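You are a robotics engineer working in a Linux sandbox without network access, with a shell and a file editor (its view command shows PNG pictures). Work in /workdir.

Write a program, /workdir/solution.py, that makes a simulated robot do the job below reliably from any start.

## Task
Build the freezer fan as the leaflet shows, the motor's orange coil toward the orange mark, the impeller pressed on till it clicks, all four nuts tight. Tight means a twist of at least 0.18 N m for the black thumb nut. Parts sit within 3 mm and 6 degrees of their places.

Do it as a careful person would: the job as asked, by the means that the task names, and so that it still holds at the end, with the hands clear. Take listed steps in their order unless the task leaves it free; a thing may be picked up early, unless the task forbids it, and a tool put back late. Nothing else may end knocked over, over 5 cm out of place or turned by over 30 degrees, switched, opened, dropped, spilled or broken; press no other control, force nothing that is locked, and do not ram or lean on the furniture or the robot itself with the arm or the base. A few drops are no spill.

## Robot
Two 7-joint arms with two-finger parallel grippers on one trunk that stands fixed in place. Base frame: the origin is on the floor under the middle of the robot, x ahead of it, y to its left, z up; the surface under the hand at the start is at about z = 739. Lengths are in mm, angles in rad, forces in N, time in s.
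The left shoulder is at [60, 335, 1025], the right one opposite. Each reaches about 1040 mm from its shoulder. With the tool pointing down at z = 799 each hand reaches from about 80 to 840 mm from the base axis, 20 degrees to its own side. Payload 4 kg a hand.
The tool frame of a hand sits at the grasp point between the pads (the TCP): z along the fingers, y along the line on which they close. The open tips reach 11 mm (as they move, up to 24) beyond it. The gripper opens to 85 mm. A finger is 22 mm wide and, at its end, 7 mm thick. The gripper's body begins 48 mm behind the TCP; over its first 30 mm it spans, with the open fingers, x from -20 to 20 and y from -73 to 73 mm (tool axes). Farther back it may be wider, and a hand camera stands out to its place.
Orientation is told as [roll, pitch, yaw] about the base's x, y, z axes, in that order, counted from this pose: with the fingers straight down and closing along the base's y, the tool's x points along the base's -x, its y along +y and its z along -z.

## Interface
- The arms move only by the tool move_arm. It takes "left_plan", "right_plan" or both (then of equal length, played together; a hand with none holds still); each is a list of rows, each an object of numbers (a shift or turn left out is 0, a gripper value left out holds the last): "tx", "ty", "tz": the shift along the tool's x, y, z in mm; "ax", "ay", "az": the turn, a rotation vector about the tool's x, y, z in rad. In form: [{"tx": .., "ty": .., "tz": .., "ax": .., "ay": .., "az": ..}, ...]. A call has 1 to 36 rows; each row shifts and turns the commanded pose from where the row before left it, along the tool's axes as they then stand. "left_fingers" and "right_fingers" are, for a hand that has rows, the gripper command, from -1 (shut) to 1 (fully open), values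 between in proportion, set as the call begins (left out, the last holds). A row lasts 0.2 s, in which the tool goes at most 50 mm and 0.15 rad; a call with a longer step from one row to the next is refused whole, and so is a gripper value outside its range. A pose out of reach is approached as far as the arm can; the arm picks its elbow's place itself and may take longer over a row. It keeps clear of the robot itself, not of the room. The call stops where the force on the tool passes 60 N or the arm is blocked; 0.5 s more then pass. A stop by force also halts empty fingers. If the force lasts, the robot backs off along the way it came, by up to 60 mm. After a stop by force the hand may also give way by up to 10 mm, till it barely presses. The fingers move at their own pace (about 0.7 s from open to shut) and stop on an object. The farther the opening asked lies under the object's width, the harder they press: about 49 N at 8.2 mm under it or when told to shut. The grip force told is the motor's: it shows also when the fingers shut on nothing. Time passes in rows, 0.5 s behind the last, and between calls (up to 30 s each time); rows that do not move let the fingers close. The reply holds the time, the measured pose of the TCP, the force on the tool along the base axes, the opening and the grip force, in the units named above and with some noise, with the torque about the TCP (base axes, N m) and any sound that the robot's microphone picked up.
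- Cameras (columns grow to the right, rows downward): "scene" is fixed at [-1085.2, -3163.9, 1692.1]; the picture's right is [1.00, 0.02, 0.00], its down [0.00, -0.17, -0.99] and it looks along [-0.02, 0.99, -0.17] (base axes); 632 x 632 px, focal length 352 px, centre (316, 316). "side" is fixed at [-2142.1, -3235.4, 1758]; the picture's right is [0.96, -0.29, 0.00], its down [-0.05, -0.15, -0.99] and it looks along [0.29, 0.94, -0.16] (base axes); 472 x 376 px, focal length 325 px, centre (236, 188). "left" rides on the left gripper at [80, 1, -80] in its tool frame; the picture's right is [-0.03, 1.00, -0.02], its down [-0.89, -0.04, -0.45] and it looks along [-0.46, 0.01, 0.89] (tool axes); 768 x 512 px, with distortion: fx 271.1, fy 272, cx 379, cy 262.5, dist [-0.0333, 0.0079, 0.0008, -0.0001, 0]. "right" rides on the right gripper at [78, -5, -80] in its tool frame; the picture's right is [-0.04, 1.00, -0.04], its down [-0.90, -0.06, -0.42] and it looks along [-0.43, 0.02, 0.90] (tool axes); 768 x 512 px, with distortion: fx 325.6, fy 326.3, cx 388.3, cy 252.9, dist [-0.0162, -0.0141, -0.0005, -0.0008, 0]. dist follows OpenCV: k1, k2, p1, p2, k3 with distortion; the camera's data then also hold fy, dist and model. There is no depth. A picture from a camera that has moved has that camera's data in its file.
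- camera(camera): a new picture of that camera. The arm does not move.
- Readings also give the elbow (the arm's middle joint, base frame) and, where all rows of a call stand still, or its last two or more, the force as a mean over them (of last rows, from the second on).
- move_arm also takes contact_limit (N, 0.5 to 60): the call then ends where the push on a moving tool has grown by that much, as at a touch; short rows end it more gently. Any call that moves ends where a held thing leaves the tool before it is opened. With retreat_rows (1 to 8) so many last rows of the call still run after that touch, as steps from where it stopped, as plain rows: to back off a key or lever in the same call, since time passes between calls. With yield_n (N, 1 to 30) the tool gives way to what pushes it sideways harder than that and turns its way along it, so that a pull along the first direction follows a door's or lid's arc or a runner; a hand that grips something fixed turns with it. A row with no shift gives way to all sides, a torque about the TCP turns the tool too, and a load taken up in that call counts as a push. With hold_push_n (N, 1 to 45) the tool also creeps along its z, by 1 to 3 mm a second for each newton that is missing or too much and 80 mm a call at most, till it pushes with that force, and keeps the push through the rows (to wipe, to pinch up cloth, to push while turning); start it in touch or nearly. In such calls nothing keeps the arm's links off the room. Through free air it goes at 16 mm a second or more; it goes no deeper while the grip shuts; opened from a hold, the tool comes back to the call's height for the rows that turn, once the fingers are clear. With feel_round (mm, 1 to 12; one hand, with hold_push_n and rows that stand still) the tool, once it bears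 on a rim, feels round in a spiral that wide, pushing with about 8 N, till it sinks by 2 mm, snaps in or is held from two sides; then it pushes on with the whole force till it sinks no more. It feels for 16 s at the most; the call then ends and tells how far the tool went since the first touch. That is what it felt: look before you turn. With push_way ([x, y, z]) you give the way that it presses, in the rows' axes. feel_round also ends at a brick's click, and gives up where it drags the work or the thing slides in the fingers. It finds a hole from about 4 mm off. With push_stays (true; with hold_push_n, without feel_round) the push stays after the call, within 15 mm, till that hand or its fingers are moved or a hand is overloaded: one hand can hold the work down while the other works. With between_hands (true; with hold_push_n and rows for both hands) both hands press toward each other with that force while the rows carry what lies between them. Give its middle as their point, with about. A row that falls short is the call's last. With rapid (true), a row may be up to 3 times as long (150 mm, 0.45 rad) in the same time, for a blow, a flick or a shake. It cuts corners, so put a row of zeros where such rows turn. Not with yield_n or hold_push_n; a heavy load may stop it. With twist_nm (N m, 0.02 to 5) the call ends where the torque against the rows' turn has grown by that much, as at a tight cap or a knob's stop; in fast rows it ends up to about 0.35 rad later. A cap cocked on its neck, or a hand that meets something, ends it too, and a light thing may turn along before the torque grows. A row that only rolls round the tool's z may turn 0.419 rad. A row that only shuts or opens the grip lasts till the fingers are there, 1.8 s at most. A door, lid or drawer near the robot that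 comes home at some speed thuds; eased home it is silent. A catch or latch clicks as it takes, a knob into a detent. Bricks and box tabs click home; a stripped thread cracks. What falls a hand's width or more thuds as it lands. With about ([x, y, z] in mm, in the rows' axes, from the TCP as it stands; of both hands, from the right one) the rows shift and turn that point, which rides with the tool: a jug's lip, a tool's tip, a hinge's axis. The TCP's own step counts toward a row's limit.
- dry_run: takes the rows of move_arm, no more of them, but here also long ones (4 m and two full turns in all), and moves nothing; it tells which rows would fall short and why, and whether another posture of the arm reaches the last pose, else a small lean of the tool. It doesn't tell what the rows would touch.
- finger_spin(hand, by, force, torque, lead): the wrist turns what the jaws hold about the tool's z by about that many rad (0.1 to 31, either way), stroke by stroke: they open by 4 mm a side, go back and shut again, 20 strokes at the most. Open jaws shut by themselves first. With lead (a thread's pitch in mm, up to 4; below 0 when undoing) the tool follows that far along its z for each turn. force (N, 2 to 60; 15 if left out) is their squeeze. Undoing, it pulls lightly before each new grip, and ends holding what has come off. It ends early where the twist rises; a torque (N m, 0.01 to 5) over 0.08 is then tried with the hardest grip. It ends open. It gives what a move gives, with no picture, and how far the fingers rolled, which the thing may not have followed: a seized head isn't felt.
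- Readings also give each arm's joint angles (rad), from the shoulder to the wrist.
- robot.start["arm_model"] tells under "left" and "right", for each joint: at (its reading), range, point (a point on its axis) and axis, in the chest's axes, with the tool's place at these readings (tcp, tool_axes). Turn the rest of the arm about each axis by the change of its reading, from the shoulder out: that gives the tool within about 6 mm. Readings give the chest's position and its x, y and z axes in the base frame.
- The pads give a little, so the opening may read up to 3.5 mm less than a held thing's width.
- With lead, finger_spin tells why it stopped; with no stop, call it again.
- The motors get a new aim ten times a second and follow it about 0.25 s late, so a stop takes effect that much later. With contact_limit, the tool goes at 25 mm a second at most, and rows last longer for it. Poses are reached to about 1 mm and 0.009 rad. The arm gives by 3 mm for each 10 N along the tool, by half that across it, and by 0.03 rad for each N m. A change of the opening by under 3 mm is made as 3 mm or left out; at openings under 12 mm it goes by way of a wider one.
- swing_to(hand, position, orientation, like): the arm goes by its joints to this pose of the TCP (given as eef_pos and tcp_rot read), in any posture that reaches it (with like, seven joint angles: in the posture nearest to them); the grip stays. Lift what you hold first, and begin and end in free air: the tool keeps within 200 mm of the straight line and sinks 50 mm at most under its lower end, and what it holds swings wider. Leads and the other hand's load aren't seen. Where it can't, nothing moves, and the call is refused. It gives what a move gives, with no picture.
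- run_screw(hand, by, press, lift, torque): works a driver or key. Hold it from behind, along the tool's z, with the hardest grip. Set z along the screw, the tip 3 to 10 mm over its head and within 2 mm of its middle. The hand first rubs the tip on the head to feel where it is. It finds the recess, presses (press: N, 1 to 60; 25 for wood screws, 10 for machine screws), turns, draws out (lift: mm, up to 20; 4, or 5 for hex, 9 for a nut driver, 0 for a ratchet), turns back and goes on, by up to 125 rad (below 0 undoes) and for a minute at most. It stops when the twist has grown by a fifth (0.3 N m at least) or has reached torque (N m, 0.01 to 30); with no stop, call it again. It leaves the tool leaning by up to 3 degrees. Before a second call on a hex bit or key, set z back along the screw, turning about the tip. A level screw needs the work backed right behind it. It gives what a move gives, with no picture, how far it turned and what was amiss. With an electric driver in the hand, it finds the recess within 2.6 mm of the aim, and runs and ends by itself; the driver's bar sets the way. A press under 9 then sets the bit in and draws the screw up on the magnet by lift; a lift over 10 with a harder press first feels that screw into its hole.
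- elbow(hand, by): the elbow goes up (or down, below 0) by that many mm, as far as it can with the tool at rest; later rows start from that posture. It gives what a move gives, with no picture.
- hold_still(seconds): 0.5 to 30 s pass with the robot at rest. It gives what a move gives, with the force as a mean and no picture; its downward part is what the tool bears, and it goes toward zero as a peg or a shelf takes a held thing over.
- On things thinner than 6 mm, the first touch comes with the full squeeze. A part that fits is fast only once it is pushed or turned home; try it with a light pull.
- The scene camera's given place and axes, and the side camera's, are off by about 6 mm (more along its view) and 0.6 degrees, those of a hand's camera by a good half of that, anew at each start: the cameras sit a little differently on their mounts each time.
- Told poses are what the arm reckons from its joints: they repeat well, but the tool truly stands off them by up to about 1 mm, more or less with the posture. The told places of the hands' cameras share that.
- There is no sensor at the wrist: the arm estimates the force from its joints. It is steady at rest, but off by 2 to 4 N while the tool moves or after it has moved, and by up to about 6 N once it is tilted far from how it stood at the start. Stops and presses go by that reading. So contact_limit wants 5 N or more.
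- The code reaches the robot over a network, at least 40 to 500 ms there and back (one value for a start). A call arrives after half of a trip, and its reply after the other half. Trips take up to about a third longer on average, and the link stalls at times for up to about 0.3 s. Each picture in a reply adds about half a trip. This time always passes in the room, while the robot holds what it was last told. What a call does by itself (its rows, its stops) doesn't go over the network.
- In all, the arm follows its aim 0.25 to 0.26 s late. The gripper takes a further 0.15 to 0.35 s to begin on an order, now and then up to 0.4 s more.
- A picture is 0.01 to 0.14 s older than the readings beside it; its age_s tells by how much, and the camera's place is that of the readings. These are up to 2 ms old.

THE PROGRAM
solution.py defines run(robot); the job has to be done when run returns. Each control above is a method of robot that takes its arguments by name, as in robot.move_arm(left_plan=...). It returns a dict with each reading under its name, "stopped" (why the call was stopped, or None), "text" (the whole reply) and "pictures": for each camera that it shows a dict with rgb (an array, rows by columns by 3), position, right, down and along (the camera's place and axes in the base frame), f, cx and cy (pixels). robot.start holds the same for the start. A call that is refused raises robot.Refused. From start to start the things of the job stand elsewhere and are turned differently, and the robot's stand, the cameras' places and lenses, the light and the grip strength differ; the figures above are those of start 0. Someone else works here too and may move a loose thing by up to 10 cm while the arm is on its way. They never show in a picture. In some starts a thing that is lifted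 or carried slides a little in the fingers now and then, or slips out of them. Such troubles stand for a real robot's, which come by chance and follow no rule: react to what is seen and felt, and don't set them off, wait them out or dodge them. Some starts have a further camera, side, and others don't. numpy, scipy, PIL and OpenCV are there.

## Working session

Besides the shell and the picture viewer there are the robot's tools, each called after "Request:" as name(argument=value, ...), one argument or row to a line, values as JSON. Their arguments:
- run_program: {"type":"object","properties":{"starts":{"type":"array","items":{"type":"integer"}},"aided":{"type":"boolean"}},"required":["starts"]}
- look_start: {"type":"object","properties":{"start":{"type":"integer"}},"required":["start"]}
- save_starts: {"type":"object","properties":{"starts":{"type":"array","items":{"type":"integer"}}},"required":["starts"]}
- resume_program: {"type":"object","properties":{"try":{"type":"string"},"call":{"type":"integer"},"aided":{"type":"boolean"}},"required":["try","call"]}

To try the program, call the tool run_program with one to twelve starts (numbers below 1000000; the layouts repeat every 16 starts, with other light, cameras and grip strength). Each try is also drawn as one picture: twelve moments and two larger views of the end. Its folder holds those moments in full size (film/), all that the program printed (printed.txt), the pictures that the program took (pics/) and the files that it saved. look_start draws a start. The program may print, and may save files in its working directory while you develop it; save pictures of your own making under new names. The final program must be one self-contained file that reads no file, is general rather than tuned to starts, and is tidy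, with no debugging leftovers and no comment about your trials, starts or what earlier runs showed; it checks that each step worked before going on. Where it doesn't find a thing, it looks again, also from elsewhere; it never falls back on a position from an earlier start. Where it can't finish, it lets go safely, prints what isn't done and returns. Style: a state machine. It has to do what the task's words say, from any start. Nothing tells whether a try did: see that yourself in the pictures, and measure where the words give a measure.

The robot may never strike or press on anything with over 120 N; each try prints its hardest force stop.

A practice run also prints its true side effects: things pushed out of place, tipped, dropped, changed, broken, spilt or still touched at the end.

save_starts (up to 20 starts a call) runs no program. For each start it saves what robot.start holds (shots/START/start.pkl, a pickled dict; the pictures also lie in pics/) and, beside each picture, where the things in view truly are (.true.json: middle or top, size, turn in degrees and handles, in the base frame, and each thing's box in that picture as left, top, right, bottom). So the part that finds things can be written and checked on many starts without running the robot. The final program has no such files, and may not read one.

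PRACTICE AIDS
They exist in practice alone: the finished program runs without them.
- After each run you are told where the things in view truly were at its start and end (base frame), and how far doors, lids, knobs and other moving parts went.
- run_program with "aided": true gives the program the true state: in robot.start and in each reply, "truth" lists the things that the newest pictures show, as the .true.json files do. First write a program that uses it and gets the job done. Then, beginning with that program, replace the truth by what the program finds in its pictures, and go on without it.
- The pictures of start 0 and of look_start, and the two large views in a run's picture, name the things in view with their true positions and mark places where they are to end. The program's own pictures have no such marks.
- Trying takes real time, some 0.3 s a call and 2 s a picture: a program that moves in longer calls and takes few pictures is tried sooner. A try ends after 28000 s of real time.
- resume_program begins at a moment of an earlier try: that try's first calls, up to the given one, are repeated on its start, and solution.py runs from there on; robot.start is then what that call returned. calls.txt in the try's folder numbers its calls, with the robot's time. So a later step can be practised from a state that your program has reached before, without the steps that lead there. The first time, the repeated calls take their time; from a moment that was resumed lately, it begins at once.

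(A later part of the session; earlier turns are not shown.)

```bash
cd /workdir && cat src/h_space.py src/i_grasp.py src/j_scene.py
```

```text
# ------------------------------------------------------------------------------------- free space


class Terrain:
    """The height of whatever stands on the bench. What keeps above it can also come and go straight up."""
    grid = Grid(1.5)

    def __init__(self, floor, clouds):
        self.maps = {0: np.float32(floor)[MAP.index(self.grid.points(0))]}
        for cloud in clouds:
            np.maximum.at(self.maps[0], self.grid.index(cloud), cloud[:, 2].astype(np.float32))

    def widened(self, margin):
        if margin not in self.maps:
            step = min(margin, 6)
            self.maps[margin] = cv2.dilate(self.widened(margin - step), disc(step / self.grid.cell))
        return self.maps[margin]

    def depth(self, poses, cloud, margin):
        """For each pose, how far the cloud dips into the terrain when that is widened by the margin."""
        heights, depths = self.widened(margin), [np.zeros(0)]
        cloud = np.c_[cloud, np.ones(len(cloud))].astype(np.float32)
        for first in range(0, len(poses), 200):
            points = cloud @ np.asarray(poses[first:first + 200], np.float32)[:, :3].transpose(0, 2, 1)
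            depths.append((heights[self.grid.index(points)] - points[..., 2]).max(1))
        return np.concatenate(depths)


@cache
def hand_cloud(opening):
    """Points on the fingers, the gripper's body, the cameras and the wrist, in the tool's frame."""
    body = [block(16, 18, -100, -66, (80, 0)), block(30, 10, -140, -85, (60, 0)), block(45, 48, -185, -130, (35, 0)),
            tube(48, -WRIST_TO_TCP - 40, -150)]
    solids = finger_solids(opening) + [solid.grown(4.0) for solid in body]
    return np.vstack([solid.cloud(4.0) if solid.pose[2, 3] > tip_reach(opening) - 30 else
                      solid.grown(2.0).cloud(7.0 if solid.pose[2, 3] > -100 else 20.0) for solid in solids])


def at_height(pose, z):
    return raised(pose, z - pose[2, 3])


def overpass(arm, start, goal, terrain, cloud, step):
    """Poses that go up, over all that is in the way with room to spare, and down to the goal."""
    poses = np.array([start, *arm.route(start, goal, step)])
    needed = poses[:, 2, 3] + terrain.depth(poses, cloud, 18) + 14
    gone = norm(poses[:, :2, 3] - start[:2, 3]) + 4.0 * np.arange(len(poses))
    needed = (needed - 0.4 * np.maximum(np.abs(gone - gone[:, None]) - 1.5 * step, 0)).max(1)
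    needed = np.minimum(np.maximum.accumulate(needed), np.maximum.accumulate(needed[::-1])[::-1])
    poses[:, 2, 3] = np.maximum(poses[:, 2, 3], needed)
    rise, sink = [[poses[end]] * 2 * int(poses[end, 2, 3] > pose[2, 3] + 1) for end, pose in ((0, start), (-1, goal))]
    return [*rise, *poses[1:], *sink[1:], goal]


def travel(arm, goal, terrain, load=None, opening=None):
    """Takes the hand, and the load given in its frame, over the terrain; the fingers move once it is clear."""
    clouds = [hand_cloud(round(width)) for width in {arm.opening, arm.opening if opening is None else opening}]
    step = 25.0 if load else 45.0
    poses = overpass(arm, arm.aim, goal, terrain, np.vstack(clouds + ([load.cloud[::3]] if load else [])), 0.85 * step)
    if opening is not None and norm(poses[0][:2, 3] - arm.aim[:2, 3]) < 0.1 and abs(opening - arm.opening) > 3:
        arm.move(poses[0], step=step)
    arm.move(*poses, step=step, opening=opening)


LEANS = [np.zeros(3)] + [polar(size, angle) for size in (0.22, 0.45, 0.7) for angle in np.arange(10) * TAU / 10]
SIGHT = turn(-Y * 0.38) @ Z


def stances(arm, position):
    return np.array([arm.stance(position, roll, lean) for roll in np.linspace(0.8, TAU - 0.8, 13) for lean in LEANS])


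def lean_of(poses):
    return np.arccos(-poses[..., 2, 2].clip(-1, 1))


def outlook(arm, target, distance, terrain, earlier=()):
    """A free pose that shows the target clear of the open fingers, from another side than the earlier views."""
    ranges = distance + np.array([0, 30, 70, 120, 200])
    poses = np.repeat(stances(arm, target), len(ranges), 0)
    ranges, sights = np.resize(ranges, len(poses)), poses[:, :3, :3] @ SIGHT
    poses[:, :3, 3] = target - ranges[:, None] * sights - poses[:, :3, :3] @ arm.camera[:3, 3]
    free = arm.reaches(poses, 30)
    free[free] = terrain.depth(poses[free], hand_cloud(WIDE_OPEN)[::3], 18) < -15
    if not free.any():
        return None
    cost = (3 * np.maximum(np.arccos(-sights[:, 2]) - 0.5, 0) + 0.3 * lean_of(poses) + ranges / 90
            + 0.15 * norm(rotvec_of(inverse(arm.aim) @ poses)) + norm(poses[:, :3, 3] - arm.aim[:3, 3]) / 1500)
    if earlier:
        cost -= 2.5 * np.minimum(np.min([norm(sights - unit(target - view.eye)) for view in earlier], 0), 0.75)
    return poses[np.where(free, cost, np.inf).argmin()]


HAND_BALLS = np.array([(0, 0, 5, 30), (0, 0, -30, 55), (0, 0, -70, 76), (0, 0, -120, 55), (0, 0, -170, 62), (0, 0, -235, 60),
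                       (0, 0, -310, 65), (80, 0, -85, 32), (55, 0, -150, 55)])


def balls(arm, poses):
    """For each pose, balls that cover the hand and the forearm: their middles and radii."""
    wrist, shares = wrist_of(poses)[:, None], np.linspace(0.2, 1, 5)[:, None]
    hand = HAND_BALLS[:, :3] @ poses[:, :3, :3].transpose(0, 2, 1) + poses[:, None, :3, 3]
    middles = np.hstack([hand, wrist + shares * (arm.posture(poses).elbow[:, None] - wrist)])
    return middles, np.broadcast_to(np.r_[HAND_BALLS[:, 3], 55 + 50 * shares[:, 0]], middles.shape[:2])


def clearances(arm, poses, other_arm, other_poses):
    """For each pose of one arm, the gap to the other arm in the nearest of its poses."""
    middles, radii = balls(other_arm, other_poses)
    return np.array([(norm(own[:, None, None] - middles) - size[:, None, None] - radii).min()
                     for own, size in zip(*balls(arm, poses))])


# ------------------------------------------------------------------------------------------ grasps

INSETS = {8.0: 0.0, 4.5: 0.15, 3.0: 0.6, 1.7: 1.5}  # how far a pinch lies in from the pads' tips, and its cost
SHIFTS = {0.0: 0.0, 4.0: 0.25, -4.0: 0.25, 7.5: 0.8, -7.5: 0.8}  # how far it lies off the pads' middle
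STEEPEST_LEAN = 1.12
CARRY_COST = 3.0

Holds = namedtuple("Holds", "tools widths costs")


@cache
def holds_of(model):
    """All ways to hold a part: the tool's poses in the part's frame, the widths there and the costs."""
    found = []
    for (middle, axis, width, reluctance), side in itertools.product(model.pinches, (1, -1)):
        hand = np.vstack([hand_cloud(round(width + gap)) for gap in (3, SLACK)])
        hand = hand[hand[:, 2] > -75]
        ahead = X if abs(axis[2]) > 0.9 else -Z
        for angle, inset in itertools.product(np.arange(ROUND) * TAU / ROUND, INSETS):
            fingers = turn(axis * angle) @ ahead
            pinch = pose_of(middle, np.c_[np.cross(side * axis, fingers), side * axis, fingers])
            tools = [pinch @ pose_of((shift, 0, inset - tip_reach(width))) for shift in SHIFTS]
            near = hand[model.distance(apply(tools[0], hand)) < 8]
            found += [(tool, width, reluctance + INSETS[inset] + cost) for tool, cost in zip(tools, SHIFTS.values())
                      if (model.distance(apply(tool, near)) > 0).all()]
    return Holds(*map(np.array, zip(*found)))


@cache
def gripping_cloud(width):
    """The room that the hand takes while it closes on a thing; the corners of the finger tips come first."""
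    tips = np.c_[corners_of(11, width / 2 + 4), np.full(4, tip_reach(width))]
    closed = hand_cloud(width)
    return np.vstack([tips, closed[closed[:, 2] > 10], hand_cloud(width + SLACK)])


class Site:
    """A pose of a part, and for each arm and hold the ways to have the hand there."""

    def __init__(self, part, terrain, arms, lift=90.0, lean_cost=1.0, turns=None):
        self.part, self.terrain, self.holds, self.checked = part, terrain, holds_of(part.model), set()
        self.bases = part.pose @ (part.model.turns if turns is None else turns)
        upward = np.einsum("ti,hij->htj", self.bases[:, 2, :3], self.holds.tools[:, :3, :3])
        hold, base = np.nonzero((upward[..., 2] < -np.cos(STEEPEST_LEAN)) & (np.abs(upward[..., 1]) < 0.22))
        tools = self.bases[base] @ self.holds.tools[hold]
        cost = lean_cost * lean_of(tools) + 4 * np.abs(tools[:, 2, 1])
        for width in np.unique(self.holds.widths):
            alike = self.holds.widths[hold] == width
            cost[alike] += np.where(terrain.depth(tools[alike], gripping_cloud(round(width))[:4], 0) > -1, np.inf, 0)
        hold, base, tools, cost = (values[np.isfinite(cost)] for values in (hold, base, tools, cost))
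        self.costs = {}
        for arm in arms:
            posture = arm.posture(tools)
            strain = 0.03 * posture.twist ** 2 + np.abs(posture.stretch - 520) / 1000 + 2 * np.maximum(0.6 - posture.bend, 0)
            self.costs[arm] = np.full(upward.shape[:2], np.inf, np.float32)
            self.costs[arm][hold, base] = np.where(arm.reaches(tools, lift), cost + strain, np.inf)
        self.least = {arm: costs.min(1) for arm, costs in self.costs.items()}

    def check(self, hold):
        """Adds to a hold's costs what the whole hand meets in the terrain; this is slow, so it waits till needed."""
        if hold not in self.checked:
            self.checked.add(hold)
            open_ways = np.isfinite([costs[hold] for costs in self.costs.values()]).any(0)
            tools, cloud = self.bases[open_ways] @ self.holds.tools[hold], gripping_cloud(round(self.holds.widths[hold]))
            extra = sum(np.where(self.terrain.depth(tools, cloud, margin) > -1, cost, 0)
                        for margin, cost in ((1.5, np.inf), (4.5, 0.8), (12, 0.25)))
            for arm, costs in self.costs.items():
                costs[hold, open_ways] += extra
                self.least[arm][hold] = costs[hold].min()

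    def base(self, arm, hold):
        """The one of the part's like poses in which the arm has that hold most easily."""
        return self.bases[self.costs[arm][hold].argmin()]


@dataclass
class Carry:
    """One move of a part in one grip; `load` is the part in the tool's frame."""
    arm: Arm
    load: Part
    width: float
    origin: np.ndarray
    target: np.ndarray
    cost: float
    to_seat: bool = False

    def tool_at(self, pose, above=0.0):
        return raised(pose @ inverse(self.load.pose), above)

    @property
    def held(self):
        return self.load.moved(self.arm.pose)

    @property
    def way_left(self):
        return self.held.middle[2] - Part(self.load.model, self.target).middle[2]


def best_carry(source, target, bias):
    """The cheapest carry between two sites, or None; `bias` gives further costs of each arm's holds."""
    holds, arms = source.holds, list(bias)
    while True:
        totals = np.array([holds.costs + bias[arm] + source.least[arm] + target.least[arm] for arm in arms])
        side, hold = np.unravel_index(totals.argmin(), totals.shape)
        if np.isinf(totals.min()):
            return None
        if hold in source.checked and hold in target.checked:
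            arm, load = arms[side], Part(source.part.model, inverse(holds.tools[hold]))
            return Carry(arm, load, holds.widths[hold], source.base(arm, hold), target.base(arm, hold), totals.min())
        source.check(hold)
        target.check(hold)


def first_carry(source, stopovers, seats, bias):
    """The first carry of the cheapest chain from the source to a seat, or None."""
    sites, carries = [source, *stopovers, *seats], {}
    first_seat = len(sites) - len(seats)
    costs = np.full((len(sites), len(sites)), np.inf)
    for a, b in itertools.product(range(first_seat), range(1, len(sites))):
        costs[a, b] = CARRY_COST + min((source.holds.costs + sites[a].least[arm] + sites[b].least[arm]).min() for arm in bias)
    while True:
        totals, before = dijkstra(costs, indices=0, return_predecessors=True)
        chain = [first_seat + int(totals[first_seat:].argmin())]
        if np.isinf(totals[chain[0]]):
            return None
        while chain[0]:
            chain.insert(0, int(before[chain[0]]))
        unchecked = [leg for leg in itertools.pairwise(chain) if leg not in carries]
        if not unchecked:
            return replace(carries[0, chain[1]], to_seat=len(chain) == 2)
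        for a, b in unchecked:
            carries[a, b] = best_carry(sites[a], sites[b], bias)
            costs[a, b] = CARRY_COST + carries[a, b].cost if carries[a, b] else np.inf


# ------------------------------------------------------------------------------------------- scene

# A step names a seat in the plate's frame; `entry` is how far over the seat the part first meets what guides it.
Step = namedtuple("Step", "kind at height entry")

CUSHION = Step("cushion", (0, 0), PLATE_TOP, 3.5)
MOTOR = Step("motor", (0, 0), 10.9, 10.0)
RING = Step("drip ring", (0, 0), 48.6, 29.3)
IMPELLER = Step("impeller", (0, 0), 60.9, 17.0)
SPACERS = [Step("spacer", tuple(at), PLATE_TOP, 107.2) for at in STUDS.tolist()]
SHROUD = Step("shroud", (0, 0), 56.9, 57.2)
GUARD = Step("guard", (0, 0), 93.7, 20.4)
NUTS = [Step("nut", tuple(at), 102.0, 12.1) for at in STUDS.tolist()]
STEPS = [CUSHION, MOTOR, RING, IMPELLER, *SPACERS, SHROUD, GUARD, *NUTS]
KIT = (shroud_model, guard_model, impeller_model, motor_model, cushion_model, ring_model, nut_model, spacer_model)

SEEN = 0.42  # the support from which a part counts as being there


def footprint(parts):
    mask = np.zeros(MAP.shape, np.uint8)
    for part in parts:
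        mask[MAP.index(part.cloud)] = 1
    return cv2.dilate(mask, disc(2)) > 0


def room_in(mask):
    """For each cell, how far it is to the edge of the mask."""
    return MAP.cell * ndimage.distance_transform_edt(mask)


def marked_side(plate, views):
    """The plate, turned so that its orange mark lies where the model has it."""
    spots = np.array([(MARK[0] + x, MARK[1] + y, PLATE_TOP) for x in range(-18, 19, 3) for y in (-6, -3, 0, 3, 6)])
    poses, tints, oranges = plate.pose @ plate.model.turns, [view.tint("orange") for view in views], []
    for pose in poses:
        points = apply(pose, spots * plate.model.scale)
        oranges.append(np.concatenate([sample(tint, view.project(points)[None])[0, view.shows(points)]
                                       for view, tint in zip(views, tints)]).mean())
    second, best = np.argsort(oranges)[-2:]
    if not oranges[best] > oranges[second] + 0.1:
        raise Setback("the orange mark was not seen")
    return Part(plate.model, poses[best])


class Scene:
    """What is known of the bench: the plate with the parts fitted so far, and the loose parts."""

    def __init__(self, bench, plate):
        self.bench, self.plate = bench, plate
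        self.models = {model.name: model for model in (make().sized(plate.model.scale) for make in KIT)}
        self.fitted = {}  # for each step done, its part in the plate's frame
        self.fan = plate.model  # the plate and those parts as one model
        self.loose = []
        self.mistaken = []  # sightings that a closer look did not bear out

    @property
    def due(self):
        """The steps of which one comes next."""
        left = [step for step in STEPS if step not in self.fitted]
        return [step for step in left if step.kind == left[0].kind]

    def missing(self, kind):
        return (sum(step.kind == kind and step not in self.fitted for step in STEPS)
                - sum(part.model.name == kind for part in self.loose))

    def placed(self, step):
        return self.fitted[step].moved(self.plate.pose)

    def others(self, but=None):
        """All parts but one, which is given as itself or by its step."""
        fitted = [self.placed(step) for step in self.fitted if step is not but]
        return [part for part in (self.plate, *fitted, *self.loose) if part is not but]

    def seat(self, step):
        """The part as it should sit; the ring and the impeller go where the motor's shaft really is."""
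        spot = np.multiply((*step.at, step.height), self.plate.model.scale)
        if step in (RING, IMPELLER):
            spot[:2] = apply(self.fitted[MOTOR].pose, Z * SHAFT_TOP)[:2]
        return Part(self.models[step.kind], self.plate.pose @ pose_of(spot))

    def on_stud(self, step):
        """A nut as far down as it was last seen, and right on its stud's axis."""
        return Part(self.models[step.kind], at_height(self.seat(step).pose, self.placed(step).pose[2, 3]))

    def record(self, step, part):
        self.fitted[step] = part.moved(inverse(self.plate.pose))
        self.fan = joined([Part(self.plate.model, pose_of()), *self.fitted.values()])

    def terrain(self, but=None, lowered=0.0):
        floor = cv2.dilate(self.bench.floor, disc(1)) - lowered
        return Terrain(floor, [self.bench.leaflet_cloud, *(part.cloud for part in self.others(but))])

    def overhead(self):
        """A terrain for travel: any loose part may stand anywhere, and the fan counts as a block."""
        tallest = max([self.models[step.kind].cloud[:, 2].max() for step in STEPS if step not in self.fitted], default=0)
        roof = apply(self.plate.pose, block(80, 80, STUD_TOP, STUD_TOP + 3).sized(self.plate.model.scale).cloud(4.0))
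        return Terrain(np.full(MAP.shape, self.bench.level + BOARD + max(tallest, 30)), [self.bench.leaflet_cloud, roof])

    def floor(self):
        """A map of the levels that a loose part can lie on, the fan's own tops among them."""
        tops = self.bench.floor
        for part in (self.plate, *(self.placed(step) for step in (MOTOR, GUARD) if step in self.fitted)):
            np.maximum.at(tops, MAP.index(part.cloud), np.float32(part.cloud[:, 2]))
        return cv2.morphologyEx(cv2.morphologyEx(tops, cv2.MORPH_CLOSE, disc(3)), cv2.MORPH_OPEN, disc(5))

    def track(self, views, hiding=()):
        """Brings the fan's place up to date, and tells whether the pictures show it there."""
        start = pose_of((*self.plate.pose[:2, 3], self.bench.level), turn(Z * yaw_of(self.plate.pose)))
        others = [*self.loose, *hiding]
        fan = fit(Part(self.fan, start), views, SLID, others)
        score = support(fan, views, others)
        if score < SEEN + 0.1:
            fan, score = refit(Part(self.fan, start), views, others, SLID)
        if score > SEEN - 0.05:
            self.plate = Part(self.plate.model, fan.pose)
        return score > SEEN - 0.05

    def trace(self, views):
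        """Finds the fan again after it has been moved some way."""
        across = np.arange(-120, 121, 3.0)
        shifts = list(itertools.product(across, across, [0]))
        guesses = [fit(best_match([Part(self.fan, self.plate.pose @ spun(yaw))], shifts, views), views, SLID)
                   for yaw in np.linspace(-0.76, 0.76, 39)]
        self.plate = Part(self.plate.model, max(guesses, key=lambda guess: support(guess, views)).pose)
        return self.track(views)

    def identify(self, part, views):
        """What close views show of a part near where it was thought to be, on whichever face; or None."""
        others, floor = self.others(part), self.floor()
        spot = np.array([*part.middle[:2], floor[MAP.index(part.middle)]])
        guesses = [part, *(lay_near(part.model, rest, spot, views, floor) for rest in part.model.faces)]
        best, score = max((refit(guess, views, others) for guess in guesses), key=lambda pair: likelihood(pair[0], views, others))
        return best if score > SEEN else None

    def seated(self, step, views):
        """The part that the views show on a step's seat, or None."""
        seat, others = self.seat(step), self.others(step)
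        guess = seat
        if step is IMPELLER:
            guess = best_match([Part(seat.model, seat.pose @ spun(yaw)) for yaw in np.arange(0, TAU / 5, 0.02)], [(0, 0, 0)], views)
        part, score = refit(guess, views, others, RESTING)
        off = inverse(seat.pose) @ part.pose
        turned = tilt_of(off) if seat.model.fold > 4 else norm(rotvec_of(off))
        return part if score > SEEN and norm(off[:3, 3]) < 2.7 and turned < 0.09 else None

    def measure_nut(self, step, views):
        """Records how a nut sits on its stud, and gives how far it has run down."""
        seat, others = self.seat(step), self.others(step)
        fits = [fit(seat.moved(pose_of(-Z * sunk)), views, RESTING, others, widest=1.5) for sunk in np.arange(-1, NUT_TRAVEL + 1)]
        self.record(step, max(fits, key=lambda nut: support(nut, views, others)))
        return seat.middle[2] - self.placed(step).middle[2]

    def take_stock(self, views, region):
        """Forgets the loose parts that are gone from a region, and looks there for all that are missing."""
        self.loose = [part for part in self.loose if not region[MAP.index(part.middle)] or self.still_there(part, views)]
        floor = self.floor()
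        for kind, model in self.models.items():
            if count := self.missing(kind):
                taken = footprint([*self.loose, *(part for part in self.mistaken if part.model is model)])
                self.loose += sightings(model, model.faces, views, floor, region & ~taken, self.others(), count)
        self.loose.sort(key=lambda part: part.upright)

    def still_there(self, part, views):
        near, others = best_views(views, part.middle), self.others(part)
        return not near or support(fit(part, near, RESTING, others), near, others) > SEEN - 0.1

    def free_spots(self, part, count=3):
        """Level spots with room around them, where a part can be set down and either hand can take it up again."""
        cells, floor = MAP.points(0), self.bench.floor
        clear = hull(self.bench.boards) & self.bench.top & ~footprint(self.others(part))
        spare = room_in(clear & self.bench.boards) + room_in(clear & ~self.bench.boards) - part.model.radius
        cost = np.where(spare > 3, norm(cells[..., :2] - (480, 0)) / 100 - np.minimum(spare, 45) / 10, np.inf)
        spots = []
        while len(spots) < count and np.isfinite(cost.min()):
            best = np.unravel_index(cost.argmin(), MAP.shape)
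            spots.append(cells[best] + Z * floor[best])
            cost[norm(cells - cells[best]) < 110] = np.inf
        return spots
```

```bash
cd /workdir && cat src/k_plans.py src/l_worker.py
```

```text
# ------------------------------------------------------------------------------------------- plans

UPRIGHT_REACH = 695.0  # so far from its shoulder a hand can stand straight over a nut
NUT_TRAVEL = 5.0  # so far a nut runs down its thread


def plan_carry(scene, part, arms, bias):
    """The next carry of a part: to its seat if it is due, by way of a free spot if need be; else out of the way."""
    model = part.model
    sunk = float(np.clip(scene.bench.floor[MAP.index(part.middle)] - part.cloud[:, 2].min(), -2, 2))
    source, terrain = Site(part, scene.terrain(part, sunk), arms), scene.terrain(part)
    any_yaw = np.array([spun(TAU * k / ROUND) for k in range(ROUND)])
    seats = [Site(scene.seat(step), terrain, arms, STUD_TOP + 20 - step.height, 2.0, any_yaw if step is IMPELLER else None)
             for step in scene.due if step.kind == model.name]
    direct = first_carry(source, [], seats, bias) if seats else None
    if direct and direct.cost < 2 * CARRY_COST:
        return direct
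    stopovers = [Site(Part(model, model.lying(rest, yaw, spot)), terrain, arms)
                 for spot in scene.free_spots(part) for rest in model.faces[:1 if part.upright else None]
                 for yaw in np.arange(0, model.sector(rest), PI / 3)]
    if seats:
        return first_carry(source, stopovers, seats, bias)
    aside = first_carry(source, [], stopovers, bias) if stopovers else None
    return aside and replace(aside, to_seat=False)


def overreach(studs, arms):
    """By how much the farthest of the four studs lies beyond the upright reach of the arm that is nearer to it."""
    return np.min([norm(studs[..., :2] - arm.shoulder[:2]) for arm in arms], 0).max(-1) - UPRIGHT_REACH


def studs_of(plate):
    return apply(plate.pose, np.c_[STUDS, np.zeros(4)] * plate.model.scale)


def plan_slide(scene, arms, bias):
    """The short pull by a stud that brings all the studs within reach, clear of the boards and the parts."""
    plate = scene.plate
    room = room_in(scene.bench.top & ~scene.bench.boards & ~footprint(scene.loose))
    rim, best = frame(79, 79, 0, step=12)[:, :3] * plate.model.scale, (np.inf, None)
    shifts = np.array(list(itertools.product(np.arange(-200, 1, 8.0), np.arange(-120, 121, 8.0), [0])))
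    for yaw in np.linspace(-0.5, 0.5, 11):
        gaps = np.array([room[MAP.index(apply(plate.pose @ spun(share * yaw), rim) + share * shifts[:, None])].min(1)
                         for share in np.linspace(0.1, 1, 10)])
        beyond = overreach(studs_of(Part(plate.model, plate.pose @ spun(yaw))) + shifts[:, None], arms)
        costs = (norm(shifts) + 150 * abs(yaw) + 12 * np.maximum(beyond + 15, 0)
                 + 3 * (np.maximum(12 - gaps, 0) ** 2).mean(0) + 300 * (gaps == 0).sum(0))
        if costs.min() < best[0]:
            best = costs.min(), pose_of(shifts[costs.argmin()]) @ plate.pose @ spun(yaw)
    terrain = scene.terrain(plate)
    carries = [best_carry(*(Site(Part(plate.model, pose), terrain, arms, 60, turns=like[None]) for pose in (plate.pose, best[1])), bias)
               for like in plate.model.turns]
    return min(filter(None, carries), key=lambda carry: carry.cost, default=None)


def gap_between(part, other):
    return other.model.distance(apply(inverse(other.pose), part.cloud[::7])).min()


def plan_poke(point, arms):
    """The arm and the pose, as upright as can be, that set the shut finger tips on a point."""
    options = []
    for arm in arms:
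        tools = stances(arm, point) @ pose_of(-Z * tip_reach(0))
        posture = arm.posture(tools)
        costs = 10 * lean_of(tools) + 0.03 * posture.twist ** 2 + posture.stretch / 200 + 0.4 * arm.parked
        options += [(cost, arm, tool) for cost, tool, able in zip(costs, tools, arm.reaches(tools, 60)) if able]
    if not options:
        raise Setback("no hand reaches the spot to press")
    return min(options, key=lambda option: option[0])[1:]


def over_nut(arm, nut, roll=PI):
    """The upright pose with the pads around a nut's wheel."""
    return arm.stance(nut.pose[:3, 3] + Z * (4.5 + tip_reach(2 * nut.model.radius)), roll)


def steadying_holds(site, holder, spinner, swept):
    """The poses in which the holder pinches the site's nut, each after its cost, clear of the spinner's poses."""
    holds = np.flatnonzero((site.holds.costs < 0.2) & np.isfinite(site.least[holder]))
    for hold in holds:
        site.check(hold)
    costs = site.costs[holder][holds] + site.holds.costs[holds, None]
    hold, base = np.nonzero(np.isfinite(costs))
    tools = site.bases[base] @ site.holds.tools[holds[hold]]
    gaps = clearances(holder, tools, spinner, swept)
    return [(cost + max(40 - gap, 0) / 15, tool) for cost, gap, tool in zip(costs[hold, base], gaps, tools) if gap > 5]


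def plan_tightening(scene, step, arms):
    """Which hand spins a nut, which one steadies the fan by another nut, and in what pose."""
    nut, options = scene.placed(step), []
    sites = [Site(scene.placed(other), scene.terrain(other), arms, 40, 0.3) for other in NUTS if other is not step]
    for (spinner, holder), site in itertools.product((arms, arms[::-1]), sites):
        grip = over_nut(spinner, nut)
        if spinner.reaches(grip, 30):
            swept = np.array([*spinner.route(spinner.home, raised(grip, 30), 45),
                              *(over_nut(spinner, nut, roll) for roll in np.arange(16) * TAU / 16)])
            ease = norm(site.part.middle - nut.middle) / 100 - spinner.posture(grip).stretch / 200
            options += [(cost - ease, spinner, holder, tool) for cost, tool in steadying_holds(site, holder, spinner, swept)]
    if not options:
        raise Setback("the hands have no room to tighten a nut")
    return min(options, key=lambda option: option[0])[1:]


# ------------------------------------------------------------------------------------------ skills

# For the left arm, mirrored for the right: the hand's x, y and roll for the first looks, and the spots seen next.
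HIGH_LOOKS = ((420, 300, 0.9), (600, 380, 0), (620, 130, -1.2), (560, 40, 1.5), (420, 100, 2.2), (400, 280, 2.3))
LOW_LOOKS = ((430, 450), (600, 450), (770, 450), (770, 270), (600, 270), (430, 270), (430, 90), (600, 90), (770, 90))
PITCH = 1.0
TWIST_ASKED, TWIST_AIMED = 0.18, 0.27


class Worker:
    """The skills that the job's states are made of."""

    def __init__(self, robot):
        self.link = Link(robot)
        self.arms = [Arm(self.link, name) for name in ("left", "right")]
        self.chance = np.random.default_rng(0)
        self.scene = None
        self.carry = None  # how a part is being moved
        self.setbacks = 0  # since the last step that worked

    def jitter(self, size):
        return self.chance.uniform(-size, size, 3) * (1, 1, 0)

    def whims(self, model):
        """Further costs of the holds: the arm at work is preferred, and setbacks lead to other choices."""
        unrest, count = 0.25 * np.clip(self.setbacks - 1, 0, 4), len(holds_of(model).costs)
        return {arm: 0.4 * arm.parked + unrest * (self.chance.random(count) + 2 * self.chance.random()) for arm in self.arms}

    def park(self, arm, terrain=None):
        if not arm.parked:
            travel(arm, arm.home, terrain or self.scene.overhead())
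            if norm(arm.read("elbow") - arm.home_elbow) > 40:
                arm.swing_to(arm.home, arm.home_joints)

    def use(self, arm, terrain=None):
        """Gets the other arm out of this one's way."""
        self.park(self.arms[arm is self.arms[0]], terrain)

    def views_of(self, point, distance, count, arm=None, terrain=None):
        """Pictures of a point from several sides."""
        arm = arm or min(self.arms, key=lambda each: norm(each.shoulder - point) + 100 * each.parked)
        views, terrain = [], terrain or self.scene.overhead()
        self.use(arm, terrain)
        while len(views) < count and (pose := outlook(arm, point, distance, terrain, views)) is not None:
            travel(arm, pose, terrain, opening=WIDE_OPEN)
            views.append(arm.look())
        return views

    def overview(self):
        """Pictures from high over the bench, where nothing can be in the way."""
        views = []
        for arm in self.arms:
            for x, y, roll in HIGH_LOOKS:
                arm.move(arm.stance((x, arm.side * y, 1060) + self.jitter(10), PI + arm.side * roll))
                views.append(arm.look())
            arm.move(arm.home)
        return views

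    def sweep(self, level, terrain):
        """Nearer pictures of the whole bench, from other places each time."""
        return [view for arm in self.arms for x, y in LOW_LOOKS
                for view in self.views_of((x, arm.side * y, level + 15) + self.jitter(30), 300, 1, arm, terrain)]

    def map_bench(self, views):
        """Calibrates the cameras and maps the bench; beside the robot the left arm keeps in, away from the cupboard."""
        points = np.vstack([calibrate([view for view in views if view.mount is arm.mount]) for arm in self.arms])
        bench = Bench(views, points, np.median(points[points[:, 2] < 775, 2]) - BOARD)
        self.arms[0].room = bench.front + 20, MAP.points(0)[bench.boards][:, 1].max(initial=360) + 80
        return bench

    def find_fan(self, point):
        """Looks at a point of the fan, and from farther off if the fan has been moved; gives the pictures."""
        views = self.views_of(point, 200, 2 + bool(self.setbacks))
        if not self.scene.track(views):
            views = self.views_of(self.scene.plate.middle + 50 * Z, 280, 4)
            if not self.scene.trace(views):
                raise Setback("the fan was not found")
        return views

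    def see_fan(self, arm):
        """How the fan has moved since it was last seen, as this hand's camera shows it."""
        before = self.scene.plate.pose
        if not self.scene.track([arm.look()]):
            raise Setback("the fan is not where it was")
        return self.scene.plate.pose @ inverse(before)

    def hover(self, arm, tool, opening):
        """Brings the hand over a pose, just clear of all that stands there."""
        self.use(arm)
        lift = self.scene.terrain().depth(tool[None], hand_cloud(round(opening)), 12)[0]
        travel(arm, raised(tool, max(lift, 0) + 12), self.scene.overhead(), opening=opening)

    def grip(self, arm, tool, width):
        """Comes down by touch from over a pose, and closes on a thing of that width."""
        arm.move(at_height(tool, arm.aim[2, 3]), step=5)
        if arm.feel(tool) > 1.5:
            raise Setback("the hand met something on its way down")
        arm.fingers(max(width - SQUEEZE, 0))
        if not arm.grips(width):
            raise Setback(f"the fingers closed to {arm.opening:.1f} mm on a width of {width:.1f} mm")

    def line_up(self):
        """Measures the load and the fan in one picture, and tells whether the fan was seen."""
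        scene, carry = self.scene, self.carry
        if not carry.arm.grips(carry.width):
            raise Setback(f"the {carry.load.model.name} left the fingers")
        view, before = carry.arm.look(), scene.plate.pose
        seen = scene.track([view], [carry.held])
        carry.target = scene.plate.pose @ inverse(before) @ carry.target
        carry.load = in_hand(carry.load, view, scene.others())
        return seen

    def release(self):
        """Opens the fingers, and gives the part as it stands."""
        part = self.carry.held
        self.carry.arm.fingers(self.carry.width + SLACK)
        self.carry = None
        return part

    def lay_down(self, pose):
        """Sets the load down by touch and lets it go."""
        carry, arm = self.carry, self.carry.arm
        travel(arm, carry.tool_at(pose, 25), self.scene.overhead(), carry.load)
        carry.load = in_hand(carry.load, arm.look(), [])
        arm.move(carry.tool_at(pose, 15), step=8)
        arm.feel(carry.tool_at(pose, -6), limit=5.5)
        return self.release()

    def run_down(self, spinner, lowest):
        """Spins a nut down its thread, and tells whether the twist rose before the hand had sunk to that height."""
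        for _ in range(4):
            angle = min((spinner.pose[2, 3] - lowest) * TAU / PITCH, 31.0)
            if angle > 1 and "twist" in str(spinner.control("finger_spin", by=angle, lead=PITCH, torque=0.3)["stopped"]):
                return True
        return False

    def twist_tight(self, spinner, holder, width):
        """Twists a nut on in small steps, and gives the most twist that the resting hand has borne for it."""
        axis, most = spinner.aim[:3, 3], 0.0
        for _ in range(3):
            spinner.move(spinner.stance(axis, PI + 0.5))
            slack = holder.twist_about(axis)
            spinner.fingers(0)
            for _ in range(8):
                spinner.play([spinner.aim @ spun(angle) for angle in (0.06, 0.12, 0.12, 0.12)])
                most = max(most, slack - holder.twist_about(axis))
                if most > TWIST_AIMED:
                    break
            spinner.fingers(width + SLACK)
            if most > TWIST_AIMED:
                break
        return most
```

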